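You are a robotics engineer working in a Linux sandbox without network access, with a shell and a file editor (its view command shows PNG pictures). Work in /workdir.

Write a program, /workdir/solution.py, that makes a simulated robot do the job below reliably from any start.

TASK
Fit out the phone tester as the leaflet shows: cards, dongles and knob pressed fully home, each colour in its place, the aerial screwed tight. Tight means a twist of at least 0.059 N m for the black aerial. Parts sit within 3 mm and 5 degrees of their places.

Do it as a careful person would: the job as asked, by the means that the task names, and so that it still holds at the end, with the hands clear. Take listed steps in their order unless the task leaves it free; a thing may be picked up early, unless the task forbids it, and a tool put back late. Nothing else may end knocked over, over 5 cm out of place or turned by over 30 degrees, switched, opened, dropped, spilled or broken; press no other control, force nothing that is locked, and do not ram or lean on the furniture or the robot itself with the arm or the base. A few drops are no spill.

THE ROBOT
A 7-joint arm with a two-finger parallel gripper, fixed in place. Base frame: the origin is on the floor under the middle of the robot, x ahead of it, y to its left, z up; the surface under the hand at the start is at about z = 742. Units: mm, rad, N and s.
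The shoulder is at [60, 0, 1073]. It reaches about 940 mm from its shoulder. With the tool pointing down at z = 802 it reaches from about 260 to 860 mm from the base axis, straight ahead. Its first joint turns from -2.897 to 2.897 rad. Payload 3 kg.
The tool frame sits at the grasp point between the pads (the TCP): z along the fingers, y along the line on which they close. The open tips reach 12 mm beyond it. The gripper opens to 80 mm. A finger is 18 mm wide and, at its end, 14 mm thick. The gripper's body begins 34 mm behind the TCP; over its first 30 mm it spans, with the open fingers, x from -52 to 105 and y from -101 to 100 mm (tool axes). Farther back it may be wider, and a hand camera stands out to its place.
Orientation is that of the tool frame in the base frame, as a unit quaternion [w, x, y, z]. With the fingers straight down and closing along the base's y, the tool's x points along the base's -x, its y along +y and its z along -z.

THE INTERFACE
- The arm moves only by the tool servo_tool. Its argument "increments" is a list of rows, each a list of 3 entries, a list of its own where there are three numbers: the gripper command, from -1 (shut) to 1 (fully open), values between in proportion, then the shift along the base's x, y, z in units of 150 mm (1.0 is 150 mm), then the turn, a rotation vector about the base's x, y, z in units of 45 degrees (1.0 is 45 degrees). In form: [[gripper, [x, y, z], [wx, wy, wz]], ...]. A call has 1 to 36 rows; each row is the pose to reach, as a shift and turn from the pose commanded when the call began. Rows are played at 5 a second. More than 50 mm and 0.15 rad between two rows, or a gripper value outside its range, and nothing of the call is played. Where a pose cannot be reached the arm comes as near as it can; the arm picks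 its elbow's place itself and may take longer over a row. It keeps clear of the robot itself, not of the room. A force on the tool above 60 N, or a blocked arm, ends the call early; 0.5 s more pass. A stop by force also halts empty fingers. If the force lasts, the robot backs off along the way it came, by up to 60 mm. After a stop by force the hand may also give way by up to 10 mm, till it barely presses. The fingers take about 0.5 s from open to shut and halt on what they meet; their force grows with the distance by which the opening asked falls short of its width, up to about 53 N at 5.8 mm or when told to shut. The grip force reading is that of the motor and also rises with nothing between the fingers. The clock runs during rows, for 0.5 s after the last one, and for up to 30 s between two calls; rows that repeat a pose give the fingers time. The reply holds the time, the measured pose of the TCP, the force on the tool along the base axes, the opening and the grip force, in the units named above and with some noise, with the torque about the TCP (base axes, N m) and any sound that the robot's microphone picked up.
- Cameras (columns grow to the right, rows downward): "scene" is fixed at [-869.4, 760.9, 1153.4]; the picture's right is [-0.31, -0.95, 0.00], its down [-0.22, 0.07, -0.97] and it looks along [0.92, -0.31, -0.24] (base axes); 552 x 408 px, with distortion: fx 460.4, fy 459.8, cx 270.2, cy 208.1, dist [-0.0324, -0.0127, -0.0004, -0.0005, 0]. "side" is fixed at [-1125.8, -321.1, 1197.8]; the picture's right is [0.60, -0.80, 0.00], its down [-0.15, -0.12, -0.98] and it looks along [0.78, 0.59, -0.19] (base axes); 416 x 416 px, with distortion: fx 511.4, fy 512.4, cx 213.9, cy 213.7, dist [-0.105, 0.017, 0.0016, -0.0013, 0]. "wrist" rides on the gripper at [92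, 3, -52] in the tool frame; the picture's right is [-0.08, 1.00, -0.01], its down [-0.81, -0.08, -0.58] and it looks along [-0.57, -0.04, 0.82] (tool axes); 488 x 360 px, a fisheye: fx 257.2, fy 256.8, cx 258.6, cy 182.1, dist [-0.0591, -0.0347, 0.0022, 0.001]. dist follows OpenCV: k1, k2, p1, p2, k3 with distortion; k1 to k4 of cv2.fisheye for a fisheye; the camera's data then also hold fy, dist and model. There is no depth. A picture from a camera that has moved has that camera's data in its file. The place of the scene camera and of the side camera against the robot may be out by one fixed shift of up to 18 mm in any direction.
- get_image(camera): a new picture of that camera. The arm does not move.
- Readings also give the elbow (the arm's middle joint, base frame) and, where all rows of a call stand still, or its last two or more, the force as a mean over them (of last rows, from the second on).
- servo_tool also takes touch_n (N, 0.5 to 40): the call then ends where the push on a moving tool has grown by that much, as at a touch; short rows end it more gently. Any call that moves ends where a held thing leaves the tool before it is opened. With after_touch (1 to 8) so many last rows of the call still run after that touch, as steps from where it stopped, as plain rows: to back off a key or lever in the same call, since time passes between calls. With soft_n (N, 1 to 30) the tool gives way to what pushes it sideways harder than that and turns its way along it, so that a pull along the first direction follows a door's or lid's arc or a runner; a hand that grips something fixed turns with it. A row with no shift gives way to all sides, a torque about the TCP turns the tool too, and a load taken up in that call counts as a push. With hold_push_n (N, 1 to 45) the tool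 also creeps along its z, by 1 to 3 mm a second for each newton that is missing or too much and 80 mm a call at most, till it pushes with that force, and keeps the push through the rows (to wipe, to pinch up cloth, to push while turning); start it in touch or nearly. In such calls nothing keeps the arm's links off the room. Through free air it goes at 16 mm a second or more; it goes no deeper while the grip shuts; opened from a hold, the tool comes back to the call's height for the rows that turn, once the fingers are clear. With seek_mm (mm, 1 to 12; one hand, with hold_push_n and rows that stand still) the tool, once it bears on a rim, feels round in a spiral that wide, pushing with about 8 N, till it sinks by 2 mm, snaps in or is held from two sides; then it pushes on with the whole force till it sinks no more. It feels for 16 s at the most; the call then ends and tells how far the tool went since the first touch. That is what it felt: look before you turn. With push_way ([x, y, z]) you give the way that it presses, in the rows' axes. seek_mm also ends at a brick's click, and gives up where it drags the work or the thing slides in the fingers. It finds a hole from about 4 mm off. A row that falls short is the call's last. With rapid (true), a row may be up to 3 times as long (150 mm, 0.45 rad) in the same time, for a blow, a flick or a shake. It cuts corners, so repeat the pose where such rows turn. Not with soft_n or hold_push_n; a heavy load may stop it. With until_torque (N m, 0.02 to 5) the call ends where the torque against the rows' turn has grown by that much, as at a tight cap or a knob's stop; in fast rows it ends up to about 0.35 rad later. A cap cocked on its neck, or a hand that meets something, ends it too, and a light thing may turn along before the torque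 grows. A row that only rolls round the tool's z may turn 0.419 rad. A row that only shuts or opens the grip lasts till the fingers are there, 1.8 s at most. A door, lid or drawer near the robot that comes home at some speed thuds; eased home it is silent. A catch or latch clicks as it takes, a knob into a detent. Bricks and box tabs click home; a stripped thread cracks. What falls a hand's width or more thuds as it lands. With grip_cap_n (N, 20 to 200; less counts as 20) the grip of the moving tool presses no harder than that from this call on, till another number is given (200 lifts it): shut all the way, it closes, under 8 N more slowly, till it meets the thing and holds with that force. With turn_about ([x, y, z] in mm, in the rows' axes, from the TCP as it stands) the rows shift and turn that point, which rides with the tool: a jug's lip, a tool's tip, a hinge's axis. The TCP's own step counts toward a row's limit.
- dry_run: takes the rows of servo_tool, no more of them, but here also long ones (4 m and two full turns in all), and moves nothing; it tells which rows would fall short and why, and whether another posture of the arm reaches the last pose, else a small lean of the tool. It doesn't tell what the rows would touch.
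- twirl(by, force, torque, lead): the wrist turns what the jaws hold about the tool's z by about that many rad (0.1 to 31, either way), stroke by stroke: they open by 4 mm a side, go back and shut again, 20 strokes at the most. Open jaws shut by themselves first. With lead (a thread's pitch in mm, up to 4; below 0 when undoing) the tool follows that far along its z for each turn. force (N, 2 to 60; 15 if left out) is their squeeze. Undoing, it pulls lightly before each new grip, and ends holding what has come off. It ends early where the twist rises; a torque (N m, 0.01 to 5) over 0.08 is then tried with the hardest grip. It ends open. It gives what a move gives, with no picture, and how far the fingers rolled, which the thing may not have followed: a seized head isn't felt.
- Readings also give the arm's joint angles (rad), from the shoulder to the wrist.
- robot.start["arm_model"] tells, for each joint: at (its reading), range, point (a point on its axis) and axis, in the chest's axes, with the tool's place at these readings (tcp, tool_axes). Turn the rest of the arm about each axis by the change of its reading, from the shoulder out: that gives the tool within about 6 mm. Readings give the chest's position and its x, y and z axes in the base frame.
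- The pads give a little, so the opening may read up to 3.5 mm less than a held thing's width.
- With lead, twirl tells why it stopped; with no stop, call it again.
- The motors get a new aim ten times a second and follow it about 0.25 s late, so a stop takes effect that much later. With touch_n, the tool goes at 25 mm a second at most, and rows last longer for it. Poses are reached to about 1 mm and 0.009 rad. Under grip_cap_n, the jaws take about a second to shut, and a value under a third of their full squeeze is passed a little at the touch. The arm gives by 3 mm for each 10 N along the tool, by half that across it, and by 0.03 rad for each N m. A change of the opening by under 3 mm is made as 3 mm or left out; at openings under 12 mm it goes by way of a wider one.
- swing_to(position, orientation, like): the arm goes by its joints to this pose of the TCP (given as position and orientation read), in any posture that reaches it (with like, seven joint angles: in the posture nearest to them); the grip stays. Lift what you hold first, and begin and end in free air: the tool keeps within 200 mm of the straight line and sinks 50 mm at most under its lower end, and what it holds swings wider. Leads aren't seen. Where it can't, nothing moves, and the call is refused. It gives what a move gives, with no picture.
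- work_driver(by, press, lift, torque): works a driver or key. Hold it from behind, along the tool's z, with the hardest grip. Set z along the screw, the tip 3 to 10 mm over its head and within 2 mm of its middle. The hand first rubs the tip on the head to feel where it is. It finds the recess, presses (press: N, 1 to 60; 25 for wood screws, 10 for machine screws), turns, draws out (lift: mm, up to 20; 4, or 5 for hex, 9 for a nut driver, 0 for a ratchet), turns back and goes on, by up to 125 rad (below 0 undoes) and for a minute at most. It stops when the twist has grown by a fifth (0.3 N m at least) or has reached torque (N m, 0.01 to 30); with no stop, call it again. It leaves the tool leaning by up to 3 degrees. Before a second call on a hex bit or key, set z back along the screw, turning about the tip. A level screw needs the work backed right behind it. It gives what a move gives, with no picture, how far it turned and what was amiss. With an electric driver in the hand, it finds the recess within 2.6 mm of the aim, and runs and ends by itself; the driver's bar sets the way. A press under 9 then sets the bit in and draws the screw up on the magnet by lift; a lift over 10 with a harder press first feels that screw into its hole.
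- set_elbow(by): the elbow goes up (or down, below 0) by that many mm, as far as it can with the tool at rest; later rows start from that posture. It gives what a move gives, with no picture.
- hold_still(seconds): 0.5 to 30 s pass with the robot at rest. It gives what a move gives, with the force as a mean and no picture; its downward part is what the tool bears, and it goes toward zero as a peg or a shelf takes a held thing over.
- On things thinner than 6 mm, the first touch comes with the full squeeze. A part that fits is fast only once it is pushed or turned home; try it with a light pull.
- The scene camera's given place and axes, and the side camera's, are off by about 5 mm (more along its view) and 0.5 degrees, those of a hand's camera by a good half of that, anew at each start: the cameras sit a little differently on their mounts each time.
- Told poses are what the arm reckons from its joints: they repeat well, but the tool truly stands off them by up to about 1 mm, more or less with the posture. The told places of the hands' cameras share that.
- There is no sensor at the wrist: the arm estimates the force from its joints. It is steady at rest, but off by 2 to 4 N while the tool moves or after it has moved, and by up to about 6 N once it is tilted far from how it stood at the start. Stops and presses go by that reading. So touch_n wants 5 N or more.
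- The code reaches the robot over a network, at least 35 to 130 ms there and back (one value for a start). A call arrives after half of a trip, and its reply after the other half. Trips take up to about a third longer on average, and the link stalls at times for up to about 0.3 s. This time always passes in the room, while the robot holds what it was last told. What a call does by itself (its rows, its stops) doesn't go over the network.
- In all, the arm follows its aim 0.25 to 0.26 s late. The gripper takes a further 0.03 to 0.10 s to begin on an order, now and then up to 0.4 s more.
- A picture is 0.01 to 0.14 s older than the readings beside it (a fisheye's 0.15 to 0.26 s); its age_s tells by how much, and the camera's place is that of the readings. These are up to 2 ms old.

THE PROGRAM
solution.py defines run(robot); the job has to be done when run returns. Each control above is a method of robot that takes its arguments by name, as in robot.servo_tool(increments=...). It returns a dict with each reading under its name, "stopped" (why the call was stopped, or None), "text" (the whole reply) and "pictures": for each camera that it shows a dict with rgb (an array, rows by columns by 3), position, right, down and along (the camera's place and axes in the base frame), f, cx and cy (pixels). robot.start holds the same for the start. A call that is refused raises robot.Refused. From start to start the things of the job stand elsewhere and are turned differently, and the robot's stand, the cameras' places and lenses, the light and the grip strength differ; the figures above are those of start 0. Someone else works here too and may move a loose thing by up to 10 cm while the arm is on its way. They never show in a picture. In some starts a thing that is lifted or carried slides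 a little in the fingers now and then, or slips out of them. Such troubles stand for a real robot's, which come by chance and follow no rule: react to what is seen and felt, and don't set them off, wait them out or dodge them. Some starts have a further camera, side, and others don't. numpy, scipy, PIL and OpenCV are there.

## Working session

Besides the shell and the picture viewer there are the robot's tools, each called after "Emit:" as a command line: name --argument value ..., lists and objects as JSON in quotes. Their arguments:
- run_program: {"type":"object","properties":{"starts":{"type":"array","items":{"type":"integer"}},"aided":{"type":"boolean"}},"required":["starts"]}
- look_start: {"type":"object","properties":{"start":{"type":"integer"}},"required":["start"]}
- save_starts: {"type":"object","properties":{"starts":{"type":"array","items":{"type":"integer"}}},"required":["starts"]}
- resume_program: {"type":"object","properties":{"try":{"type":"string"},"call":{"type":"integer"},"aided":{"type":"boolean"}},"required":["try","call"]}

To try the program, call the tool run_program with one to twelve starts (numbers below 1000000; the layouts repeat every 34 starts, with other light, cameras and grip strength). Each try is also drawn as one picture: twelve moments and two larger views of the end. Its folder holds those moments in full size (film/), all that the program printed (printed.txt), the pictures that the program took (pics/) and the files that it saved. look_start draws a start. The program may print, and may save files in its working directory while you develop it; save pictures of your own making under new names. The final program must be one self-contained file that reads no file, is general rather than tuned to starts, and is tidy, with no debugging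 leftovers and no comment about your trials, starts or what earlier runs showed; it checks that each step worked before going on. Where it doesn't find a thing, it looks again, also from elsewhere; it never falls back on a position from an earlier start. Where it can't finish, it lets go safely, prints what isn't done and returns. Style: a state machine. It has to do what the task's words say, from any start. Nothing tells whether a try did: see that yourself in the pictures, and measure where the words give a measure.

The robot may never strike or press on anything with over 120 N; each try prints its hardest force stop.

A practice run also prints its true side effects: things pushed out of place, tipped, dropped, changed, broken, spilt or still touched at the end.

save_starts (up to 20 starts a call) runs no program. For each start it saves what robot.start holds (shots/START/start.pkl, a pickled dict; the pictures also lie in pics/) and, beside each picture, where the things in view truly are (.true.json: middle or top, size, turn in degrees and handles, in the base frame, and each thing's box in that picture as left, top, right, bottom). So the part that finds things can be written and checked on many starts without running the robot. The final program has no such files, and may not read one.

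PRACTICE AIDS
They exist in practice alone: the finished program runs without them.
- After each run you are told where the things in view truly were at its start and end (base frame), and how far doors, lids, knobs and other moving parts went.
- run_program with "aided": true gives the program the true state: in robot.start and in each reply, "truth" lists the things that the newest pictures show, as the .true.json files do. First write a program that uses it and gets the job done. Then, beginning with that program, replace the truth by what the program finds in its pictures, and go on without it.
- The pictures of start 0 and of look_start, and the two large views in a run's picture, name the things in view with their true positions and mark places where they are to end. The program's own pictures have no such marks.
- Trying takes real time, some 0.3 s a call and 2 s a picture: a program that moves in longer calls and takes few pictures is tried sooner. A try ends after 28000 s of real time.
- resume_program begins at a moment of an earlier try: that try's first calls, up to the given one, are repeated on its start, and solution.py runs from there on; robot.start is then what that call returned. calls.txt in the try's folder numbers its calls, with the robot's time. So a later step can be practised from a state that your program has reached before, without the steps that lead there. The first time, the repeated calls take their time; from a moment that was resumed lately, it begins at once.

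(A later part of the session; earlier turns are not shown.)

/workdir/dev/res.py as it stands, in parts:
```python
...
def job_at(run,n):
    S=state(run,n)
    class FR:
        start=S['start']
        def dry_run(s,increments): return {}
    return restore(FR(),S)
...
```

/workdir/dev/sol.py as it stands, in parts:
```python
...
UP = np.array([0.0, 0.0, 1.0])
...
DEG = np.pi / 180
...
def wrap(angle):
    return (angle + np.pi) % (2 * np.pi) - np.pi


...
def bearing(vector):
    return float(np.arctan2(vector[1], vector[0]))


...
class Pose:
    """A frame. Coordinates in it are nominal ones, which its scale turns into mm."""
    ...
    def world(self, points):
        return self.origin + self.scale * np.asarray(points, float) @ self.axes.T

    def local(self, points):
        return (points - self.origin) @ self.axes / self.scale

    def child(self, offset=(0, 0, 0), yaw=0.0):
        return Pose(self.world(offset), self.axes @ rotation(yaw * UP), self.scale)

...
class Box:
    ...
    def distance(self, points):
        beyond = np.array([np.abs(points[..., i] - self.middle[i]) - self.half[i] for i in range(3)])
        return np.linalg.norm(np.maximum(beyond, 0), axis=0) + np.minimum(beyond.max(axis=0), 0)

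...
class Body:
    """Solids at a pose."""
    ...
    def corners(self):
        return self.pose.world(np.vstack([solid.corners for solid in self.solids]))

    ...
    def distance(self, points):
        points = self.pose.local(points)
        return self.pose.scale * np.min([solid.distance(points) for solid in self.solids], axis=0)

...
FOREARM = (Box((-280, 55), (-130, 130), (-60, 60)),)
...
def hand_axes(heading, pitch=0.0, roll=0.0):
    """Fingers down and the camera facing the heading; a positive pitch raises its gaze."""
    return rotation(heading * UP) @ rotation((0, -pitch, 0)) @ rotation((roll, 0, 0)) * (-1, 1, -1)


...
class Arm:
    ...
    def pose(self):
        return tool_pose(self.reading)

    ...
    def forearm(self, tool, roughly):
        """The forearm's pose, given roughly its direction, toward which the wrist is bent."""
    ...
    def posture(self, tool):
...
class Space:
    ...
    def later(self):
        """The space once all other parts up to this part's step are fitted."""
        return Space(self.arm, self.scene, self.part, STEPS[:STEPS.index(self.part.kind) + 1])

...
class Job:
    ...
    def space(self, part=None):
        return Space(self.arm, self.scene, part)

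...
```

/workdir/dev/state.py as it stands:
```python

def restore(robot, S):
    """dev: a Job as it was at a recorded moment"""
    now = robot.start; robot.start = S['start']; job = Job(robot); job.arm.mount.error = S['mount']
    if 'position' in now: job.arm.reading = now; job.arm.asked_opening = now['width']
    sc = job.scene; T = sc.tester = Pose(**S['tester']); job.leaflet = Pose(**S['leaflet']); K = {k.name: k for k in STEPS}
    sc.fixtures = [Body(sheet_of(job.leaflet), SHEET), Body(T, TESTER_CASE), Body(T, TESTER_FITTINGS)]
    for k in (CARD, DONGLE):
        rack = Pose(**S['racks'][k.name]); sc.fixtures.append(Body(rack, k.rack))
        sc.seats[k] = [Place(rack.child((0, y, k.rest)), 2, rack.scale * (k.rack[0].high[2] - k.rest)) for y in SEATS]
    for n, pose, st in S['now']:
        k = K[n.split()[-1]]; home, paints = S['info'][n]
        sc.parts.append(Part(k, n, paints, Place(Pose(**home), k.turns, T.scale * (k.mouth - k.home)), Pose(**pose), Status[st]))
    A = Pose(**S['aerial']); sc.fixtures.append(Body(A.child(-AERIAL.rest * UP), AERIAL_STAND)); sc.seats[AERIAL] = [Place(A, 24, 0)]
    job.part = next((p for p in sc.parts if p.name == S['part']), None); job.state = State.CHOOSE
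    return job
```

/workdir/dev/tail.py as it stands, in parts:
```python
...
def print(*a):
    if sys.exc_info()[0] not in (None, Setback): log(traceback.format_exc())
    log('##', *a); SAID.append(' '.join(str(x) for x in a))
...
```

```bash
cd /workdir && cat src/40_finders.py; cat dev/t49.py; cat dev/tail.py
```

```text
# ---------------------------------------------------------------------------------------------
# Finding the things
# ---------------------------------------------------------------------------------------------

def spot_tester(view):
    """A rough pose of the tester, a dark board with two rows of pale sockets, or None."""
    camera = view.camera
    level = ROUGH_BENCH_HEIGHT + BOARD + 5
    middle = camera.origin + camera.axes[:, 2] * (level - camera.origin[2]) / camera.axes[2, 2]
    chart = Chart(Pose.level(middle), 510, 510, 3)
    red, seen = blurred(view.colours(chart.points)[..., 0], 0.9), view.sees(chart.points)
    case = [(rectangle(0, 0, 235, 165), 1), (rectangle(0, 0, *BOARD_SIZE), 0)]
    sockets = [(rectangle(0, 0, 176, 108), 0)] + [
        (rectangle(*box.middle[:2], *2 * box.half[:2]), 1) for box in CARD_SOCKETS + USB_SOCKETS]
    _, rough = best_of(chart.peak(chart.likeness(red, seen, case, yaw) / 2
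                                  + chart.likeness(red, seen, sockets, yaw), yaw)
                       for yaw in np.arange(0, 360, 7.5) * DEG)
    pitch = COLUMNS[1] - COLUMNS[0]
    found = best_fit(fit([view], rough.child((shift, 0, -BOARD - 5), turn), tester_outline,
                         doubt(7, 6, 5, yaw=3, size=0.05), wide=True)
                     for shift in (-pitch, 0, pitch) for turn in (0, np.pi))
    return found.pose if found.support > 0.8 else None


def find_rack(views, tester, kind, screens):
    """The fit of the dark block in which parts of this kind stand."""
    width, depth, height = 2 * kind.rack[0].half
    patches = [(rectangle(0, 0, width + 50, depth + 30), 1), (rectangle(0, 0, width, depth), 0)]
    chart = Chart(tester.child((0, 0, height - 4)), 350, 210, 3)
    seen = np.array([view.sees(chart.points, screens) for view in views])
    shades = np.array([view.colours(chart.points).min(axis=2) for view in views])
    shade = (shades * seen).sum(axis=0) / np.maximum(seen.sum(axis=0), 1)
    yaws = np.arange(-90, 90, 5) * DEG
    scores = np.array([chart.likeness(shade, seen.sum(axis=0) > 2, patches, yaw) for yaw in yaws])
    fits = []
    for cell, rough in chart.peaks(scores.max(axis=0), 5, 40):
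        rough = rough.child((0, 0, 4 - height), yaws[scores.argmax(axis=0)[cell]])
        parts = [Body(rough.child((0, y, kind.rest)), kind.solids) for y in SEATS]
        fits.append(fit(views, rough, outline_of(kind.rack, DARKER, 5), doubt(9, 4, yaw=2),
                        screens + parts, wide=True))
    return best_fit(fits)


def find_leaflet(view, tester):
    """The fit of the leaflet, which stands behind the tester, by its dark drawings."""
    patches = [(rectangle(0, 145, 440, 270), 1)] + [(corners, 0) for corners in DARK_DRAWINGS]
    bench, scored = tester.origin[2], []
    for back, yaw in itertools.product(range(60, 286, 25), np.arange(-24, 25, 8) * DEG):
        stand = replace(tester, scale=1.0).child((0, back, 0), yaw)
        chart = Chart(sheet_of(stand).child((0, 138, 0)), 420, 156, 6)
        shade, seen = view.colours(chart.points).mean(axis=2), view.sees(chart.points)
        on_bench = np.abs(chart.points[..., 2] - bench) < 16
        scored += [chart.peak(chart.likeness(shade, seen, patches, 0, size) * on_bench, 0, size)
                   for size in (0.85, 0.93, 1.01, 1.09)]
    _, rough = best_of(scored)
    stretch = (bench - view.eye[2]) / (rough.origin[2] - view.eye[2])
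    rough = Pose(view.eye + stretch * (rough.origin - view.eye), rough.axes, rough.scale * stretch)
    return fit([view], rough, leaflet_outline, doubt(5, 5, 1, yaw=3, size=0.03), wide=True)


def disc_scores(views, chart, radius, tone, screens):
    """For each point of a chart, how well the views agree on a disc of this tone there."""
    total, weight = 0.0, 16.0
    for view in views:
        image = blurred(view.colours(chart.points) @ np.float32(tone), 0.7)
        seen = view.sees(chart.points, screens)
        for way in towards(np.arange(0, 360, 22.5) * DEG)[:, :2] / chart.cell:
            inner, outer = (np.round(way * (radius + side)).astype(int) for side in (-2, 2))
            step = np.roll(image, inner, (0, 1)) - np.roll(image, outer, (0, 1))
            counts = np.roll(seen, outer, (0, 1))
            total, weight = total + counts * step / (np.abs(step) + 10), weight + counts
    return total / weight


def find_standing(views, ground, half_width, kind, screens):
    """The fit of a round part that stands on this ground: the knob is known by its top, the
    aerial as a pile of dark discs."""
    heights, radius, tone = ((KNOB.top,), 10.2, GREYER) if kind is KNOB else ((20, 35, 50, 65), 4.5, DARKER)
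    charts = [Chart(ground.child(height * UP), half_width, half_width, 2) for height in (0, *heights)]
    scores = sum(disc_scores(views, chart, radius, tone, screens) for chart in charts[1:])
    return best_fit(fit(views, rough, kind.outline, doubt(1.5, 1.5), screens, wide=True)
                    for _, rough in charts[0].peaks(scores, 3, 15))


COLOUR_BINS = (36, 36, 20)


def colour_bins(rgb):
    """Sorts colours by their redness, blueness and brightness, most finely near grey."""
    red, green, blue = np.moveaxis(np.log(rgb + 20), -1, 0)
    hues = [6 * np.arcsinh(5 * (other - green)) + 18 for other in (red, blue)]
    return np.ravel_multi_index(np.int32([*hues, 2.5 * (red + green + blue) - 23]), COLOUR_BINS, mode="clip")


def colour_odds(bins):
    """The logarithm of how common each colour is among these."""
    counts = np.bincount(bins, minlength=np.prod(COLOUR_BINS)).reshape(COLOUR_BINS)
    return np.log(gaussian_filter(counts / max(len(bins), 1), 0.6).ravel() + 2e-4)


def paint_odds(colour, surroundings):
    """The colour odds of a paint in any shade, with some sheen, grain and light from its surroundings."""
    draws = np.random.default_rng(0)
    shade, sheen, tint = draws.uniform(size=(3, 6000, 1))
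    looks = colour + 0.8 * (2 * tint - 1) ** 3 * (surroundings * np.mean(colour) / np.mean(surroundings) - colour)
    grain = draws.normal(0, 1.5 + 0.01 * np.max(colour) + 0.04 * np.ptp(colour), looks.shape)
    return colour_odds(colour_bins(np.clip(looks * (0.5 + 1.2 * shade ** 1.5) + 50 * sheen ** 4 - 6 + grain, 0, 255)))


class Evidence:
    """For each paint of a part, how much likelier each pixel of a view is to show that paint
    than what is known to lie behind it."""

    def __init__(self, view, ground, paints, bodies):
        rays, bins = view.rays(), colour_bins(blurred(view.rgb, 0.6))
        depths = np.array([(ground.origin[2] - view.eye[2]) / np.minimum(rays[..., 2], -0.01)]
                          + [body.entry(view.eye, rays) for body in bodies])
        free = (view.field > 0) & np.isinf(view.hand.entry(view.eye, rays, 1.5))
        behind, heights = depths.argmin(axis=0), view.eye[2] + depths.min(axis=0) * rays[..., 2]
        bare = free & (behind == behind[free].min())
        bench = np.median(view.rgb[bare], axis=0)
        usual = np.maximum(colour_odds(bins[bare]), paint_odds(0.7 * bench, bench) - 1.6)[bins] - (behind > 0)
        for (index, body), top in itertools.product(enumerate(bodies, 1), (False, True)):
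            # The part may cover much of a face, so only colours that most strips of it have count.
            face = free & (behind == index) & ((heights > body.corners()[:, 2].max() - 1) == top)
            strips = [strip for pixels in (bins[face], bins.T[face.T])
                      for strip in np.array_split(pixels, 1 if body.solids is SHEET else 5) if len(strip)]
            if strips:
                odds = np.quantile([colour_odds(strip)[bins[face]] for strip in strips], 0.3, axis=0)
                usual[face] = np.maximum(usual[face], odds)
        images = np.float32([np.clip(paint_odds(paint, bench)[bins] - usual, -2.5, 1.5) for paint in paints])
        broad = blurred(np.where(free, images[0], -1), 25 * view.focal[0] / length(view.eye - ground.origin))
        self.view, self.depth = view, np.float32(depths.min(axis=0) * free)
        self.images = np.vstack(images - 1.5 * np.maximum(broad + 0.5, 0))

    def locate(self, points):
        """The column, row and distance at which the view has these points."""
        return np.concatenate([self.view.project(points), length(points - self.view.eye)[..., None]], axis=-1,
                              dtype=np.float32)

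    def at(self, spots, paints):
        """The evidence at a table of located points; none where they are hidden."""
        pixels = spots[..., :2].copy()
        seen = spots[..., 2] < sample(self.depth, pixels) + 2
        pixels[..., 1] += paints * len(self.depth)
        return np.where(seen, sample(self.images, pixels), -0.3)


class Match:
    """Finds the poses in which a part covers most of the evidence for it."""

    def __init__(self, views, ground, half_width, part, bodies):
        self.kind, self.size, self.draws = part.kind, ground.scale, np.random.default_rng(0)
        self.evidence = [Evidence(view, ground, part.paints, bodies) for view in views]
        solids = self.kind.solids
        facets = [(point - self.kind.middle, normal, paint) for paint, solid in enumerate(solids)
                  for point, normal in solid.facets(6.5)
                  if all(other.distance(point + unit(normal)) > 0 for other in solids if other is not solid)]
        self.points, self.normals, self.paints = (np.float32(column) for column in zip(*facets))
        self.normals *= 4 / length(self.normals).sum() / len(views)
        cell = 2 + half_width / 150
        floor = Chart(replace(ground, scale=1.0), half_width, half_width, cell).points
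        self.cells = np.array([floor + height * UP for height in np.arange(1, 110, cell)])
        block = np.array([sum(some.at(some.locate(layer), 0) for some in self.evidence) for layer in self.cells])
        self.promise = gaussian_filter(block, 3 / cell) - gaussian_filter(block, 14 / cell) / 2
        for sheet in (body for body in bodies if body.solids is SHEET):
            self.promise[sheet.pose.local(self.cells)[..., 2] < 3] = -np.inf

    def scores(self, middles, axes):
        """The evidence that the part covers at each of these poses, over its mean area."""
        ways, total = self.size * axes.transpose(0, 2, 1), 0.0
        for some in self.evidence:
            middle = some.locate(middles[:, None])
            spots = middle + self.points @ ((some.locate(middles[:, None] + ways) - middle))
            facing = np.float32(ways @ unit(some.view.eye - middles)[..., None])[..., 0] @ self.normals.T
            total = total + (np.maximum(facing, 0) * some.at(spots, self.paints)).sum(axis=1)
        return total

    def score(self, pose):
        return self.scores(pose.world(self.kind.middle)[None], pose.axes[None])[0]

    def take_best_pose(self):
        """Breeds the best pose round the most promising spot, and rules that spot out."""
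        spot, draws, count = self.cells.reshape(-1, 3)[self.promise.argmax()], self.draws, 2000
        middles = spot + draws.normal(0, 0.15 * self.kind.top, (4 * count, 3))
        turns = Rotation.from_quat(draws.normal(size=(4 * count, 4)))
        for shake, keep in zip(np.geomspace(5, 0.3, 12), np.geomspace(300, 15, 12).astype(int)):
            best = np.argsort(-self.scores(middles, turns.as_matrix()))[:keep]
            pose = Pose(middles[best[0]], turns[best[0]].as_matrix(), self.size)
            parents, flips = draws.choice(best, count), np.eye(12, 3)[draws.integers(12, size=count)] * np.pi
            middles = middles[parents] + draws.normal(0, shake, (count, 3))
            turns = (turns[parents] * Rotation.from_rotvec(flips)
                     * Rotation.from_rotvec(draws.normal(0, shake / 15, (count, 3))))
        self.promise[np.minimum(length(self.cells - spot), length(self.cells - pose.origin)) < 30] = -np.inf
        return pose.child(-self.kind.middle)


def level_under(point, ground, bodies):
    """The height of the bench, or of what stands on it, under a point."""
    return max(ground.origin[2], *(point[2] - body.entry(point, -UP) for body in bodies))


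def bore_score(views, knob, screens):
    """Positive if the views of the knob's underside show the dark bore, negative if they do not."""
    scores = [0.0]
    for view in views:
        if unit(knob.local(view.eye))[2] < -0.25 and view.sees(knob.origin[None], screens)[0]:
            bore, face = (view.colours(knob.world(ring(radius, 0, ANY_TONE, 12).points)).mean(axis=1)
                          for radius in (1.5, 6.5))
            scores.append(0.85 - np.percentile(bore, 25) / (np.percentile(face, 25) + 1))
    return np.mean(scores)


def find_knob(views, ground, half_width, part, bodies, _seats):
    """The merit and the pose of the knob, which is a bright patch however it lies."""
    on_shaft = fit([part.contrasted(view) for view in views], part.home.pose.raised(part.home.depth / 2),
                   KNOB.outline, doubt(0.5, 0.5, 3),
                   [body for body in bodies if body.solids is not TESTER_FITTINGS], wide=True)
    if on_shaft.support > 0.62:
        return 1.0, on_shaft.pose
    peaks = []
    for height in (17, 30, 43, 56):
        chart = Chart(ground.child(height * UP), half_width, half_width, 2)
        room = np.min([body.distance(chart.points - 6 * UP) for body in bodies], axis=0, initial=height - 6)
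        peaks.append(chart.peak(disc_scores(views, chart, 9, SHINIER, bodies) * (room > 6) * (room < 20)))
    score, patch = best_of(peaks)
    middle = patch.origin - 6 * UP

    def best(poses, spread):
        fits = (refit(views, pose, KNOB.whole_outline, Pose.level(middle), spread, bodies) for pose in poses)
        return max(fits, key=lambda found: found.support + bore_score(views, found.pose, bodies))

    turns = [(0, 0), (0, 180)] + [(yaw, 90) for yaw in range(0, 360, 20)]
    poses = [Pose(middle, hand_axes(*np.radians(turn)), ground.scale).child(-KNOB.middle) for turn in turns]
    level = level_under(middle, ground, bodies)
    found = best([KNOB.settled(pose, level) for pose in poses], doubt(2, 2, 0.3, yaw=5))
    if level > ground.origin[2]:
        found = best([found.pose, *poses], doubt(2, 2, 2.5, 8, 8, 5))
    return score + 0.23, found.pose


def find_part(views, ground, half_width, part, bodies, seats):
    """The merit and the pose of a part that sits in its home or one of these seats, or lies in
    any way within so far of a spot on the bench. Poses in which it would rest get some credit."""
    kind, match = part.kind, Match(views, ground, half_width, part, bodies)

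    def judged(pose, spread=doubt(1.2, 1.2, 1.2, 3, 3, 3), credit=0.0):
        found = refit(views, pose, kind.whole_outline, Pose.level(pose.world(kind.middle)), spread, bodies)
        NOTE.append((found.support, match.score(found.pose), credit, found.pose, match.score(pose), pose))
        sunk = np.clip(ground.origin[2] - 1 - Body(found.pose, kind.solids).corners()[:, 2].min(), 0, 3)
        support = found.support * min(found.visible / (30 * len(views)), 1)
        return support + 0.45 * match.score(found.pose) - 0.05 * sunk + credit, found.pose

    turns, leans = ((0, np.pi), (-22, 22)) if kind is CARD else ((0,), ())
    seated = [place.pose.child(yaw=turn) for place in (part.home, *seats) for turn in turns]
    cocked = [pose.turned(lean * DEG * pose.axes[:, 1], pose.origin).raised(6)
              for pose in seated[:2] for lean in leans]
    _, rough = best_of(judged(pose) for pose in [match.take_best_pose() for _ in range(3)] + cocked)
    middle = rough.world(kind.middle)
    level = level_under(middle, ground, bodies)
    alike = [rough.turned(np.pi * axis, middle) for axis in (np.zeros(3), *rough.axes.T)]
    propped = any(body.distance(Body(rough, kind.solids).surface()).min() < 5 for body in bodies)
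    found = ([judged(pose, credit=-0.1 * (not propped)) for pose in alike]
             + [judged(kind.settled(pose, level), doubt(1.5, 1.5, 0.3, yaw=4), 0.12) for pose in alike]
             + [judged(pose, doubt(0.5, 0.5, 1.5, 1, 1), 0.17) for pose in seated])
    if best_of(found)[0] < 1:       # its colour tells little, so its edges have to lead
        lying = [Pose(middle, hand_axes(yaw * DEG, QUARTER), ground.scale).child(-kind.middle, roll)
                 for yaw in range(0, 360, 30) for roll in (0, QUARTER)]
        found += [judged(kind.settled(pose, level), doubt(8, 8, 0.3, yaw=8), 0.12) for pose in lying]
    return best_of(found)


NOTE = []
def lattice(xs, ys, zs):
    """Points that fill a block, given by its extent along each axis."""
    ticks = [np.unique(np.linspace(np.min(span), np.max(span), 5)) for span in (xs, ys, zs)]
    return np.stack(np.meshgrid(*ticks), axis=-1).reshape(-1, 3)


def colour_at(views, points, screens=(), share=1.0):
    """The colour at these points, from the share of the samples that has the least sheen."""
    colours = np.vstack([view.colours(points)[view.sees(points, screens)] for view in views])
    if len(colours) < 5:
        raise Setback("a colour could not be seen")
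    return np.median(colours[np.argsort(colours.min(axis=1))[:int(share * len(colours))]], axis=0)


def name_colours(colours, white, palette):
    """Gives each colour its own name from the palette."""
    def features(rgb):
        logs = np.log(np.array(rgb, float) + 15)
        brightness = logs.mean(axis=1, keepdims=True)
        return np.hstack([logs - brightness, 0.5 * (brightness - brightness.mean())])

    cost = length(features(PAPER * np.array(colours) / white)[:, None]
                  - features(list(palette.values()))) ** 2
    rows, names = linear_sum_assignment(cost)
    if cost[rows, names].sum() > 0.55 * cost.mean() * len(rows):
        raise Setback("the colours could not be told apart")
    return [list(palette)[name] for name in names]


def tab_turn(views, card, height, screens=()):
    """0 if the white tab is at the +x end of this card's top, else half a turn."""
    ends = [colour_at(views, card.child(yaw=turn).world(lattice((15.5, 18.5), (-1.5, 1.5), height)),
                      screens).min() for turn in (0, np.pi)]
    return 0.0 if ends[0] > ends[1] else np.pi


def read_plan(view, leaflet):
    """From the leaflet's view from above: the paper's white, and for cards and for dongles the
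    colour, spot and turn of each."""
    sheet = sheet_of(leaflet)
    border = Edges.polygon(rectangle(0, 0, 199, 130), 0, DARKER, 8)
    drawing = fit([view], replace(sheet.child((*PLAN_MIDDLE, 0)), scale=sheet.scale * PLAN_SCALE),
                  lambda _eye: border, doubt(2, 2, 2, yaw=0.5), wide=True).sure("the view from above")
    white, plan = colour_at([view], drawing.world(lattice((-80, 80), (-88, -74), 0))), {}
    for kind, row in ((CARD, CARD_ROW), (DONGLE, DONGLE_ROW)):
        tops = [drawing.child((x, row, 0), QUARTER) for x in COLUMNS]
        patch = lattice((-0.25, 0.25), (-0.17, 0.17), 0) * (*kind.widths[::-1], 0)
        names = name_colours([colour_at([view], top.world(patch)) for top in tops], white, kind.palette)
        plan[kind] = [(name, (x, row), QUARTER + (kind is CARD and tab_turn([view], top, 0)))
                      for name, x, top in zip(names, COLUMNS, tops)]
    return white, plan


def read_rack(views, rack, kind, white):
    """For each colour's name, the pose of that part in the rack and how it looks."""
    poses = [rack.child((0, y, kind.rest)) for y in SEATS]
    patch = lattice((-0.25, 0.25), 0, (30, 47)) * (kind.widths[1], 0, 1)
    colours = [colour_at(views, pose.world(patch), [Body(other, kind.solids) for other in poses if other is not pose], 0.6)
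               for pose in poses]
    if kind is CARD:
        poses = [pose.child(yaw=tab_turn(views, pose, 47)) for pose in poses]
    return dict(zip(name_colours(colours, white, kind.palette), zip(poses, colours)))


from res import *
job=job_at('026_start41',40); sc,arm=job.scene,job.arm; T=sc.tester; k=sc.parts[-2]
sp=job.space(k).later()
out=bearing(k.pose.origin-arm.shoulder)
for h in (170,180,190):
    tool=Pose(k.pose.world(11*UP),hand_axes(out+h*DEG,-35*DEG)).child(-6.5*UP)
    po=arm.posture(tool)
    print([round(arm.posture(tool.raised(z)).slack,1) for z in (0,40,80,120)],sp.gap(tool,33),sp.gap_to(Body(po.forearm,FOREARM)),sp.awkwardness(tool,33))
print(k.pose.tilt,bearing(k.pose.axes[2]),(k.pose.yaw-out)/DEG)


# ---- dev recorder (not part of the final program)
import sys, pickle, traceback, time, builtins
DROP = {'card':.25,'dongle':.35,'knob':.8,'aerial':.7}; MOST_SETBACKS = 5; MOST_STEPS = 45
np.set_printoptions(precision=1, suppress=True, linewidth=200)
LOG, REC, JOB, SAID = [], [], [], []
KEYS = ('time_s','position','orientation','ft_force','moment','width','finger_force','joint angles','elbow','chest position','chest axes','text','pictures','truth','stopped','mean force',"joints allow a turn about the tool's z of")
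def log(*a): LOG.append(' '.join(str(x) for x in a))
def print(*a):
    if sys.exc_info()[0] not in (None, Setback): log(traceback.format_exc())
    log('##', *a); SAID.append(' '.join(str(x) for x in a))
def solids_name(s): return next((k for k, v in globals().items() if v is s), 'KNOB.solids')
class Spy:
    def __init__(s, robot):
        s.robot, s.start, s.Refused, s.n, s.dropped = robot, robot.start, robot.Refused, 0, set()
        s.rng = np.random.default_rng(int(np.asarray(robot.start['pictures'].get('wrist', {}).get('rgb', 0)).sum()))
    def drop(s, kw):
        j = JOB[0]; rows = kw['increments']; s.dropped.add(j.part)
        if s.rng.uniform() >= DROP.get(j.part.kind.name, 0): return None
        k = int(len(rows) * s.rng.uniform() ** 1.5 * 0.85); g = 2 * (j.arm.opening + 12) / 80 - 1; log('## HARNESS DROP', k, len(rows))
        rows = rows[:k] + [[g, *r[1:]] for r in rows[k:k + 2]]; rows += [rows[-1]] * 2 + [[-1, *rows[-1][1:]]] * 3
        r = s.robot.servo_tool(increments=rows)
        return {**r, 'stopped': 'the held thing left the tool'}
    def __getattr__(s, name):
        def call(**kw):
            s.n += 1; j = JOB[0]; T = j.scene.tester
            r = name == 'servo_tool' and j.state is State.CARRY and j.part not in s.dropped and s.drop(kw) or getattr(s.robot, name)(**kw)
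            tag = f"{s.n} {j.state.name} {j.part.name if j.part else ''} {name[:5]}"
            extra = {k: v for k, v in r.items() if k not in KEYS and not k.startswith('stopped')}
            if name == 'dry_run':
                if 'would fall short' in r: log(tag, str(extra)[:200])
                return r
            if name == 'get_image':
                REC.append(dict(n=s.n, state=j.state.name, part=j.part.name if j.part else None, pic=r['pictures']['wrist'], width=j.arm.opening, truth=r.get('truth'),
                                held=j.grasp and vars(j.grasp.held), pose=j.part and vars(j.part.pose), home=j.part and vars(j.part.home.pose), paints=j.part and j.part.paints, visit=len(VISITS),
                                bodies=[(vars(b.pose), solids_name(b.solids)) for b in j.scene.bodies(j.part)],
                                parts=[(p.name, vars(p.pose), p.status.name) for p in j.scene.parts]))
                log(tag); return {k: v for k, v in r.items() if k != 'truth'}
            if name == 'swing_to': log('#> swing', j.part.name, r['joint angles'])
            P = tool_pose(r); where = P.origin; A = np.eye(3)
            if T: A = T.axes; where = (P.origin - T.origin) @ A
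            foot = '' if not j.holding else f"foot{(P.carrying(j.grasp.held).origin - j.place.pose.origin) @ A}"
            po = j.arm.posture(P)
            log(tag, ','.join(k for k in kw if k not in ('increments', 'camera')), 't', r['time_s'], where, foot, 'F', np.array(r.get('mean force', r['ft_force'])) @ A, 'w', r['width'],
                'q7 %.2f/%.2f el %d' % (r['joint angles'][6], po.roll - .785, po.forearm.local(r['elbow'])[1]), (r['stopped'] or '').split('; the commanded')[0], extra or '')
            return {k: v for k, v in r.items() if k != 'truth'}
        return call
VISITS = []
def true_of(part):
    for r in REC[:-4:-1]:
        for t in r['truth'] or []:
            if all(w in t['name'] for w in part.name.split()): return t
def watch(name):
    f = getattr(Job, name)
    def g(j):
        VISITS.append(name); t = time.process_time(); held = j.grasp and j.grasp.held; nxt = f(j); p, T = j.part, j.scene.tester
        if name == 'choose' and nxt is State.PICK:
            h = j.grasp.held
            log('#> plan', p.name, 'pitch', round(np.arctan2(-h.axes[0, 2], -h.axes[2, 2]) / DEG), 'w', round(j.grasp.width), 'shallow' * int(j.grasp.bite < 6), 'home' if j.place is p.home else (T.local(j.place.pose.origin), round(j.place.pose.tilt / DEG)), 'cpu', round(time.process_time() - t))
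        if name == 'choose' and nxt is State.SWEEP: log('#> ' + ('drag' if j.stroke.drags else 'push') + str(j.stroke.distance), p.name, j.stroke.shift @ T.axes)
        if name == 'carry' and j.hold.held is not held: log('#> slid', p.name, j.hold.held.origin - held.origin, rotation_vector(j.hold.held.axes @ held.axes.T) / DEG)
        if name == 'find':
            tr = true_of(p); m = p.pose.world(p.kind.top/2*UP)
            log('#> found', p.name, T.local(m), 'tilt', round(p.pose.tilt / DEG), 'true', tr and ((m - tr['centre']), tr.get('tilt')), [round(float(getattr(j, 'note', 0)), 2)])
        return nxt
    setattr(Job, name, g)
for st in State:
    if st is not State.END: watch(st.name.lower())
def run(robot):
    job = Job(Spy(robot)); JOB.append(job); t = time.process_time(); gave = []
    try:
        job.run()
        while DROP and job.pending and len(gave) < 4:
            gave.append(job.part.name); job.scene.parts.remove(job.part); job.scene.fixtures.append(Body(job.part.pose, job.part.kind.solids)); job.state = State.CHOOSE; job.run()
    except Exception: e = traceback.format_exc(); log(e); builtins.print(job.state, job.part and job.part.name, e[-160:])
    builtins.print(len(SAID) - 1, 'setbacks;', gave or '', SAID[-1:])
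    sc = job.scene; log('cpu', time.process_time() - t)
    pickle.dump(dict(start=robot.start, rec=REC, mount=job.arm.mount.error, tester=sc.tester and vars(sc.tester), leaflet=job.leaflet and vars(job.leaflet),
                     racks={k.name: vars(b.pose) for k in (CARD, DONGLE) for b in sc.fixtures if b.solids is k.rack}, parts=[(p.kind.name, p.name, vars(p.home.pose), vars(p.pose), p.status.name, p.paints) for p in sc.parts]), open('rec.pkl', 'wb'))
    open('log.txt', 'w').write('\n'.join(LOG) + '\n')
```

```bash
cd /workdir && cat src/10_geometry.py | sed -n 1,265p
```

```text
# ---------------------------------------------------------------------------------------------
# Geometry
# ---------------------------------------------------------------------------------------------

def rotation(vector):
    return cv2.Rodrigues(np.array(vector, float))[0]


def rotation_vector(axes):
    return Rotation.from_matrix(axes).as_rotvec()


def wrap(angle):
    return (angle + np.pi) % (2 * np.pi) - np.pi


def length(vectors):
    return np.linalg.norm(vectors, axis=-1)


def unit(vectors):
    return vectors / (length(vectors)[..., None] + 1e-9)


def towards(heading):
    return np.stack([np.cos(heading), np.sin(heading), np.zeros_like(heading)], axis=-1)


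def bearing(vector):
    return float(np.arctan2(vector[1], vector[0]))


def swing(start, end):
    """The rotation vector of the shortest turn from one direction to another."""
    across = np.cross(start, end)
    return unit(across) * np.arctan2(length(across), np.dot(start, end))


@dataclass(frozen=True, eq=False)
class Pose:
    """A frame. Coordinates in it are nominal ones, which its scale turns into mm."""
    origin: np.ndarray
    axes: np.ndarray
    scale: float = 1.0

    @staticmethod
    def level(origin, yaw=0.0, scale=1.0):
        return Pose(np.array(origin, float), rotation(yaw * UP), scale)

    @property
    def yaw(self):
        return bearing(self.axes[:, 0])

    @property
    def tilt(self):
        return np.arccos(np.clip(self.axes[2, 2], -1, 1))

    def world(self, points):
        return self.origin + self.scale * np.asarray(points, float) @ self.axes.T

    def local(self, points):
        return (points - self.origin) @ self.axes / self.scale

    def child(self, offset=(0, 0, 0), yaw=0.0):
        return Pose(self.world(offset), self.axes @ rotation(yaw * UP), self.scale)

    def shifted(self, shift):
        return replace(self, origin=self.origin + shift)

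    def raised(self, height):
        return self.shifted(height * UP)

    def turned(self, vector, about):
        turn = rotation(vector)
        return Pose(about + turn @ (self.origin - about), turn @ self.axes, self.scale)

    def nudged(self, step):
        """Moved by (shift, rotation vector, growth), all in its own axes."""
        return Pose(self.origin + self.axes @ step[:3], self.axes @ rotation(step[3:6]),
                    self.scale * (1 + step[6]))

    def carrying(self, inner):
        """The pose of something that is given in this frame."""
        return Pose(self.origin + self.axes @ inner.origin, self.axes @ inner.axes, inner.scale)

    def holder(self, inner):
        """The frame within which this pose is inner."""
        axes = self.axes @ inner.axes.T
        return Pose(self.origin - axes @ inner.origin, axes)

    def within(self, outer):
        """This pose, given in another frame."""
        return Pose((self.origin - outer.origin) @ outer.axes, outer.axes.T @ self.axes, self.scale)


@dataclass(frozen=True, eq=False)
class Edges:
    """Points on edges. tone weighs the colour step from outside to inside; zero takes any."""
    points: np.ndarray
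    along: np.ndarray
    outward: np.ndarray
    tone: np.ndarray

    @staticmethod
    def of(points, along, outward, tone):
        return Edges(*(np.broadcast_to(np.asarray(column, float), np.shape(points))
                       for column in (points, along, outward, tone)))

    @staticmethod
    def line(start, end, outward, tone, spacing):
        start, end = np.array(start, float), np.array(end, float)
        count = int(np.clip(length(end - start) / spacing, 2, 24))
        shares = np.arange(1, count + 1)[:, None] / (count + 1)
        return Edges.of(start + shares * (end - start), unit(end - start), outward, tone)

    @staticmethod
    def polygon(corners, height, tone, spacing):
        """A level polygon whose corners run anticlockwise."""
        corners = [np.array([x, y, height], float) for x, y in corners]
        return Edges.join(Edges.line(a, b, unit(np.cross(b - a, UP)), tone, spacing)
                          for a, b in zip(corners, corners[1:] + corners[:1]))

    @staticmethod
    def join(several):
        columns = zip(np.empty((4, 0, 3)), *((e.points, e.along, e.outward, e.tone) for e in several))
        return Edges(*(np.vstack(column) for column in columns))

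    def only(self, keep):
        return Edges(self.points[keep], self.along[keep], self.outward[keep], self.tone[keep])

    def placed(self, pose):
        return Edges(pose.world(self.points), self.along @ pose.axes.T, self.outward @ pose.axes.T,
                     self.tone)


ANY_TONE = (0, 0, 0)
DARKER = (-0.4, -0.4, -0.2)
GREYER = (-1.6, 0, 2.0)     # in a view whose channels are sorted
SHINIER = (-0.3, 0, 1.1)


def rectangle(x, y, width, depth):
    return [(x + i * width / 2, y + j * depth / 2) for i, j in ((-1, -1), (1, -1), (1, 1), (-1, 1))]


class Box:
    def __init__(self, xs, ys, zs):
        self.low, self.high = np.sort(np.array([xs, ys, zs], float), axis=1).T
        self.middle, self.half = (self.low + self.high) / 2, (self.high - self.low) / 2
        self.corners = np.array(list(itertools.product(xs, ys, zs)), float)

    @staticmethod
    def upright(width, depth, foot, top, x=0.0, y=0.0):
        return Box((x - width / 2, x + width / 2), (y - depth / 2, y + depth / 2), (foot, top))

    def distance(self, points):
        beyond = np.array([np.abs(points[..., i] - self.middle[i]) - self.half[i] for i in range(3)])
        return np.linalg.norm(np.maximum(beyond, 0), axis=0) + np.minimum(beyond.max(axis=0), 0)

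    def surface(self, spacing):
        ticks = [np.linspace(a, b, int((b - a) / spacing) + 2) for a, b in zip(self.low, self.high)]
        points = np.stack(np.meshgrid(*ticks), axis=-1).reshape(-1, 3)
        return points[self.distance(points) > -1e-6]

    def facets(self, spacing):
        """Small patches of the faces: their middles, and their normals scaled by their areas."""
        counts = np.ceil(2 * self.half / spacing).astype(int)
        cell = 2 * self.half / counts
        for index, axis, side in itertools.product(np.ndindex(*counts), range(3), (-1, 1)):
            if not 0 <= index[axis] + side < counts[axis]:
                normal = side * np.eye(3)[axis]
                yield self.low + cell * (index + (normal + 1) / 2), normal * cell.prod() / cell[axis]

    def entry(self, eye, rays, margin=0.0):
        """The multiple of each ray at which it meets the box; infinite if it misses."""
        first, second = (np.array([(side[..., i] / (rays[..., i] + 1e-9)) for i in range(3)])
                         for side in (self.low - margin - eye, self.high + margin - eye))
        enter, leave = np.minimum(first, second).max(axis=0), np.maximum(first, second).min(axis=0)
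        return np.where((enter < leave) & (leave > 0), enter, np.inf)

    def hides(self, eye, points, margin):
        return self.entry(eye, points - eye, margin) < 1

    def outline(self, eye, tone=ANY_TONE, spacing=2.5):
        lines, basis = [], np.eye(3)
        for axis, i, j in itertools.product(range(3), (-1, 1), (-1, 1)):
            one, other = i * basis[axis - 1], j * basis[axis - 2]
            middle = self.middle + (one + other) * self.half
            if ((eye - middle) @ one > 0) != ((eye - middle) @ other > 0):
                half = basis[axis] * self.half
                lines.append(Edges.line(middle - half, middle + half, one + other, tone, spacing))
        return Edges.join(lines)


class Cylinder(Box):
    """An upright cylinder, which may taper. It hides what its bounding box hides."""

    def __init__(self, radius, foot, top, top_radius=None):
        super().__init__((-radius, radius), (-radius, radius), (foot, top))
        self.ends = ((radius, foot), (top_radius or radius, top))
        self.corners = np.vstack([radius * towards(np.arange(0, 360, 30) * DEG) + height * UP
                                  for radius, height in self.ends])

    def surface(self, spacing):
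        return np.linspace(*np.split(self.corners, 2), int(2 * self.half[2] / spacing) + 2).reshape(-1, 3)

    def facets(self, spacing):
        count = int(2 * self.half[2] / spacing) + 1
        for radius, height in np.linspace(*self.ends, 2 * count + 1)[1::2]:
            for way in towards(np.arange(0, 360, 45) * DEG):
                yield radius * way + height * UP, way * radius * QUARTER * self.half[2] / count

    def outline(self, eye, tone=ANY_TONE, spacing=2.5):
        lines = []
        for (radius, height), face in zip(self.ends, (-1, 1)):
            ring = towards(np.arange(0, 2 * np.pi, spacing / radius))
            ring = ring[(ring @ eye > radius) != (face * (eye[2] - height) > 0)]
            lines.append(Edges.of(radius * ring + height * UP, np.cross(UP, ring),
                                  ring + face * UP, tone))
        if length(eye[:2]) > 2 * self.half[0]:
            for side in (-1, 1):
                out = towards(bearing(eye) + side * np.arccos(self.half[0] / length(eye[:2])))
                foot, top = (radius * out + height * UP for radius, height in self.ends)
                lines.append(Edges.line(foot, top, out, tone, spacing))
        return Edges.join(lines)


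@dataclass(frozen=True, eq=False)
class Body:
    """Solids at a pose."""
    pose: Pose
    solids: tuple

    def corners(self):
        return self.pose.world(np.vstack([solid.corners for solid in self.solids]))

    def surface(self, spacing=5.0):
        return self.pose.world(np.vstack([solid.surface(spacing) for solid in self.solids]))

    def distance(self, points):
        points = self.pose.local(points)
        return self.pose.scale * np.min([solid.distance(points) for solid in self.solids], axis=0)

    def entry(self, eye, rays, margin=0.0):
        eye, rays = self.pose.local(eye), rays @ self.pose.axes / self.pose.scale
        return np.min([solid.entry(eye, rays, margin) for solid in self.solids], axis=0)

    def hides(self, eye, points):
        return self.entry(eye, points - eye, 1.5) < 1


def outline_of(solids, tone=ANY_TONE, spacing=2.5):
    """A function that gives the outline of these solids as an eye sees it."""
    def outline(eye):
        lines = []
        for solid in solids:
            edges = solid.outline(eye, tone, spacing)
            for other in solids:
                if other is not solid:
                    edges = edges.only(~other.hides(eye, edges.points, 0.2))
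            lines.append(edges)
        return Edges.join(lines)
    return outline
```

```bash
cd /workdir/dev && cat res.py sim.py cases.py ed.py par.sh; cat story.py
```

```text
from util import *
import base64,zlib,sol
exec(open('/workdir/dev/state.py').read())
def state(run,n):
    D=pickle.load(open(f'/workdir/runs/{run}/rec.pkl','rb')); st=dict(D['start']); st.pop('truth',0)
    st['pictures']={'wrist':{k:v for k,v in st['pictures']['wrist'].items() if k!='rgb'}}
    rs=[r for r in D['rec'] if r['parts']]; r=[r for r in rs if r['n']<=n][-1]
    info={p[1]:(p[2],p[5]) for p in D['parts']}; info.update({q['part']:(q['home'],q['paints']) for q in rs})
    return dict(start=st,mount=D['mount'],tester=D['tester'],leaflet=D['leaflet'],racks=D['racks'],now=r['parts'],part=r['part'],info=info,aerial=rs[0]['parts'][-1][1])
def job_at(run,n):
    S=state(run,n)
    class FR:
        start=S['start']
        def dry_run(s,increments): return {}
    return restore(FR(),S)
if __name__=='__main__':   # res.py RUN N [< extra code defining setup(job)]
    S=state(sys.argv[1],int(sys.argv[2])); b=base64.b64encode(zlib.compress(pickle.dumps(S))).decode()
    tail=open('/workdir/dev/tail.py').read().replace('job = Job(Spy(robot)); JOB.append(job);','job = restore(Spy(robot), SAVED); JOB.append(job);').replace('        job.run()\n        while','        setup(job); job.run()\n        while')
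    open('/workdir/solution.py','w').write(open('/workdir/dev/sol.py').read()+open('/workdir/dev/state.py').read()+tail+f'\nimport base64, zlib\nSAVED = pickle.loads(zlib.decompress(base64.b64decode("{b}")))\nDROP = {{}}\ndef setup(job): pass\n'+sys.stdin.read())
from util import *
from cam import truth
class FakeRobot:
    Refused=KeyError
    def __init__(s,n): s.start=pickle.load(open(f'/workdir/shots/{n}/start.pkl','rb'))
    def dry_run(s,increments): assert len(increments)<=36; return {}
def put(arm,P):
    x,y,z,w=Rotation.from_matrix(P.axes).as_quat(); arm.reading={**arm.reading,'position':P.origin,'orientation':[w,x,y,z]}
def make(n,back=165):
    th={short(k):v for k,v in truth(n).items()}; job=Job(FakeRobot(n)); sc=job.scene
    C={k:np.array([v['centre'] for m,v in th.items() if m.endswith(k.name)]) for k in STEPS}
    s=length(C[CARD][:,None]-C[CARD]).max()/138; a,b=C[CARD].mean(0),C[DONGLE].mean(0)
    T=Pose.level(a,bearing(b-a),s).child((190,20,-29)); sc.tester=T
    sc.fixtures=[Body(sheet_of(T.child((20,max(back,T.local(C[KNOB][0])[1]+80),0))),SHEET),Body(T,TESTER_CASE),Body(T,TESTER_FITTINGS)]
    rng=np.random.default_rng(n)
    def add(k,name,pose,spot,turn=0): sc.parts.append(Part(k,name,None,Place(T.child((*spot,k.home),turn),k.turns,s*(k.mouth-k.home)),pose))
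    for k,x,row in ((CARD,-190,CARD_ROW),(DONGLE,180,DONGLE_ROW)):
        rack=T.child((x,-20,0)); sc.fixtures.append(Body(rack,k.rack)); sc.seats[k]=[Place(rack.child((0,y,k.rest)),2,s*(k.rack[0].high[2]-k.rest)) for y in SEATS]
        for c,i in enumerate(rng.permutation(4)): add(k,f'{k.name[0]}{i}{c}',sc.seats[k][i].pose.child(yaw=np.pi*rng.integers(2)),(COLUMNS[c],row),QUARTER)
    for k,spot in ((KNOB,SHAFT),(AERIAL,STUD)): add(k,k.name,Pose.level([*C[k][0][:2],T.origin[2]+s*k.rest],T.yaw,s),spot)
    sc.fixtures.append(Body(sc.parts[-1].pose.child(-5*UP),AERIAL_STAND)); sc.seats[AERIAL]=[Place(sc.parts[-1].pose,24,0)]
    return job
def play(job,until=None,steps=25):
    sc,arm,o=job.scene,job.arm,[]
    for _ in range(steps):
        if until and until(job): break
        try: st=job.choose()
        except Setback as e: o.append(f'FAIL {job.part.name} {e}'); break
        if st is State.WITHDRAW: break
        p=job.part
        if st is State.SCREW:
            t=job.space(p).over(p.home.pose.world(AERIAL.grip*UP),20); p.status=Status.FITTED
            if t.axes[2,2]>-.99999: o.append('lean%.1f'%(np.arccos(-t.axes[2,2])/DEG))
            continue
        if st.name=='SWEEP':
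            a=job.stroke.start; b=a.shifted(job.stroke.shift); p.pose=p.pose.shifted(b.origin-a.origin-5*unit(b.origin-a.origin)); o.append(f'{p.name}:{"drag" if job.stroke.drags else "push"}%d'%length(b.origin-a.origin)); put(arm,b.raised(HOVER))
            while Space(arm,sc,p).gap_to(Body(p.pose.raised(-1),p.kind.solids))>0: p.pose=p.pose.raised(-1)
            continue
        g,pl=job.grasp,job.place; tool=p.pose.holder(g.held); arm.reading={**arm.reading,'width':g.opening+18}
        if not job.space().route(backed_off(tool)): o.append('NOROUTE1 '+p.name)
        put(arm,tool.raised(HOVER)); p.status=Status.HELD; arm.reading['width']=g.width
        c,t2=job.space().placing(g,pl)
        if not job.space().route(t2.raised(pl.depth+16),g): o.append('NOROUTE2 '+p.name)
        put(arm,backed_off(t2)); p.pose=t2.carrying(g.held); p.status=Status.FITTED if pl is p.home and p.kind is not AERIAL else Status.WAITING
        if pl.pose.tilt>STANDING: p.pose=p.kind.settled(p.pose,sc.tester.origin[2]); o.append('w%d,b%d'%(g.width,g.bite))
        pitch=round(np.arctan2(-g.held.axes[0,2],-g.held.axes[2,2])/DEG); edge=g.width>1.2*p.kind.widths[0]
        if abs(pitch)>=15 or pl is not p.home or (edge and p.kind is CARD): o.append(f"{p.name}:{pitch}{'E'*int(edge)}{'' if pl is p.home else '>lie' if pl.pose.tilt>1 else '>rest'}")
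    return o
if __name__=='__main__':
    for n in range(*map(int,sys.argv[1:4])):
        t=time.time(); print(n,*play(make(n)),round(time.time()-t),flush=True)
# collects the first found pose of each fallen part -> cases.pkl ; case(i) rebuilds a job
from sim import *
def collect(pat):
    out=[]
    for R in runs(pat):
        n=int(R.name.split('_start')[1].split('_')[0]); seen=[]
        homes={V.part:V.home for V in R.V if V.part}; first=next((V for V in R.V if V.parts),None)
        for A,B in zip(R.V,R.V[1:]):
            if A.state=='FIND' and B.visit!=A.visit and B.part==A.part and A.part in A.truth:
                P=B.pose; m=P.world(A.kind.top/2*UP)
                if length(m-A.truth[A.part]['centre'])>3 or any(length(m-q)<8 for q in seen) or P.tilt<.2: continue
                seen.append(m); now={a:(b,c) for a,b,c in A.parts}
                parts=[(a,b,vars(homes[a]) if a in homes else None,*now.get(a,(None,'FITTED'))) for a,b,c in first.parts]
                out.append(dict(name=R.name,n=n,part=A.part,pose=vars(P),parts=parts,tester=R.d['tester'],leaflet=R.d['leaflet'],racks=R.d['racks'],end={p[1]:p[2] for p in R.d['parts']}))
    return out
def case(c):
    job=Job(FakeRobot(c['n']%34)); sc=job.scene; T=sc.tester=Pose(**c['tester']); K={k.name:k for k in STEPS}
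    sc.fixtures=[Body(sheet_of(Pose(**c['leaflet'])),SHEET),Body(T,TESTER_CASE),Body(T,TESTER_FITTINGS)]
    for k in (CARD,DONGLE):
        rack=Pose(**c['racks'][k.name]); sc.fixtures.append(Body(rack,k.rack)); sc.seats[k]=[Place(rack.child((0,y,k.rest)),2,T.scale*(k.rack[0].high[2]-k.rest)) for y in SEATS]
    for name,p0,home,pose,st in c['parts']:
        k=K[name.split()[-1]]; H=Pose(**(home or c['end'][name])); q=Part(k,name,None,Place(H,k.turns,T.scale*(k.mouth-k.home)),H if st=='FITTED' else Pose(**pose),Status.FITTED if st=='FITTED' else Status.WAITING); sc.parts.append(q)
        if name==c['part']: p=q; q.pose=Pose(**c['pose'])
    sc.fixtures.append(Body(Pose(**p0).child(-5*UP),AERIAL_STAND)); sc.seats[AERIAL]=[Place(Pose(**p0),24,0)]
    m=p.pose.world(p.kind.top/2*UP); put(job.arm,Pose(T.world((0,-60,170)),hand_axes(bearing(m-job.arm.shoulder))))
    return job,p,T.local(m),round(bearing(p.pose.axes[:,2]@T.axes)/DEG)
if __name__=='__main__':
    if len(sys.argv)==2: C=collect(sys.argv[1]); pickle.dump(C,open('cases.pkl','wb')); print(len(C))
    else:
        C=pickle.load(open('cases.pkl','rb'))
        for i in range(*map(int,sys.argv[1:4])):
            job,p,u,h=case(C[i]); t=time.time(); tl=round(p.pose.tilt/DEG),round(np.arcsin(abs(p.pose.axes[2,0]))/DEG); r=round(length((p.pose.origin-job.arm.shoulder)[:2]))
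            o=play(job,lambda j:p.sits_in(p.home),7)
            print(i,C[i]['n'],p.kind.name,u.round().astype(int),h,tl,r,*[s.replace('there is no room to grasp it','').replace(p.name,'') for s in o],round(time.time()-t),flush=True)
def edit(p,*pairs):
    import glob
    p=glob.glob('/workdir/src/'+p+'*')[0] if p.isdigit() else p
    s=open(p).read()
    for a,b in pairs:
        if isinstance(a,tuple): i=s.index(a[0]); j=s.index(a[1],i) if a[1] else len(s); s=s[:i]+b+s[j:]
        else: assert a in s,a; s=s.replace(a,b)
    open(p,'w').write(s)
export OMP_NUM_THREADS=1 OPENBLAS_NUM_THREADS=1; (timeout ${TO:-560} python3 $1 $2 $3 2 $4 > /tmp/a.txt 2>&1 &  timeout ${TO:-560} python3 $1 $(($2+1)) $3 2 $4 > /tmp/b.txt 2>&1; wait); sort -n -s /tmp/a.txt /tmp/b.txt
import sys,glob,re,itertools
AB={'it slipped out of the fingers':'slip','there is no room to grasp it':'noroom','the jaws did not close on it':'nogrip','it was not found':'notfound','the hand met something':'met','it did not go in':'notin','it did not snap in':'nosnap','there is no free way':'noway','it is not where it was':'moved','it did not go home':'nothome','it did not get tight':'nottight'}
for d in sorted(glob.glob('/workdir/runs/'+sys.argv[1]),key=lambda d:int(d.split('_start')[1].split('_')[0])):
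    ev={}; last=None
    try: L=open(d+'/log.txt').read().splitlines()
    except OSError: continue
    for l in L:
        if l.startswith('Traceback'): ev.setdefault('CRASH',[]).append('!')
        if not l.startswith('#') or 'Not done' in l or 'fitted out' in l: continue
        m=re.search(r'(\w+ card|\w+ dongle|knob|aerial|bench)',l); p=m.group(1) if m else last; last=p; r=l[m.end():] if m else l
        if 'HARNESS' in l: e='DROP'
        elif l.startswith('#> plan'):
            m=re.search(r'pitch (\S+) w (\d+) (\w*) (home|\(.*, (\d+)\))',r); e=f"p{m[1]}w{m[2]}{m[3][:1]}"+('' if m[4]=='home' else '>rest' if m[5]=='0' else '>lie')
        elif l.startswith('#> found'):
            v=re.findall(r'\[([^\]]*)\]',r); n=lambda s:[float(x) for x in s.replace(',',' ').split()]
            e='@%d,%d,%d'%tuple(n(v[0]))+'t'+re.search(r'tilt (\d+)',r)[1]
            if 'array' in r:
                err=sum(x*x for x in n(v[1]))**.5
                if err>2: e+='(ERR%d s%s)'%(err,n(v[-1])[-1])
        elif l.startswith('#>'): e=l.split()[1]
        else: t=r.split(': ',1)[-1]; e=l.split()[1][:2]+':'+AB.get(t,t[:40])
        if not(e=='CA:slip' and ev.get(p,[''])[-1]=='DROP'): ev.setdefault(p,[]).append(e)
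    print(d.split('/')[-1])
    for p,e in ev.items():
        if len(e)>1 or not e[0].startswith('p'):
            s=' '.join(e); s=re.sub(r'(@\S+ CH:noroom)( @[^ (]+ CH:noroom)+',r'\1*',s); s=re.sub(r'(\S+)( \1)+(?= |$)',r'\1*',s); print('  ',p[:8],s)
```

```bash
cd /workdir/dev && cat > t49.py <<'E'
from res import *
job=job_at('026_start41',40); sc,arm=job.scene,job.arm; T=sc.tester; k=sc.parts[-2]
sp=job.space(k).later()
out=bearing(k.pose.origin-arm.shoulder)
print('knob',T.local(k.pose.origin),'shoulder',T.local(arm.shoulder),'leaflet',T.local(job.leaflet.origin),wrap(job.leaflet.yaw-T.yaw)/DEG)
for h in (170,180,190):
    tool=Pose(k.pose.world(11*UP),hand_axes(out+h*DEG,-35*DEG)).child(-6.5*UP)
    po=arm.posture(tool); B=Body(po.forearm,FOREARM); d=B.distance(sp.points.T); p=sp.points.T[d.argmin()]
    print(h,po.slack,d.min(),po.forearm.local(p),T.local(p),B.corners()[:,2].min()-T.origin[2], T.local(po.forearm.origin))
E
python3 t49.py
```

```text
knob [250.5   26.45   0.  ] shoulder [-367.3  -637.88  336.89] leaflet [-25.09 191.6   -0.42] -15.26583325058125
170 -0.004631513146364341 -11.234951476620878 [ 43.2  113.27 -48.77] [ 36.1  -29.62  76.1 ] 58.31269637656385 [ 114.14 -116.58  142.11]
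180 0.39192190578402614 -13.740709566568114 [ 41.26 112.79 -45.91] [ 36.1 -34.   76.1] 54.778845799070154 [ 114.44 -119.85  138.77]
190 -0.004631513146402237 -10.810191329232829 [ 42.53 118.11 -49.19] [ 36.1  -29.62  76.1 ] 58.31269637656385 [ 117.72 -119.92  142.11]
```

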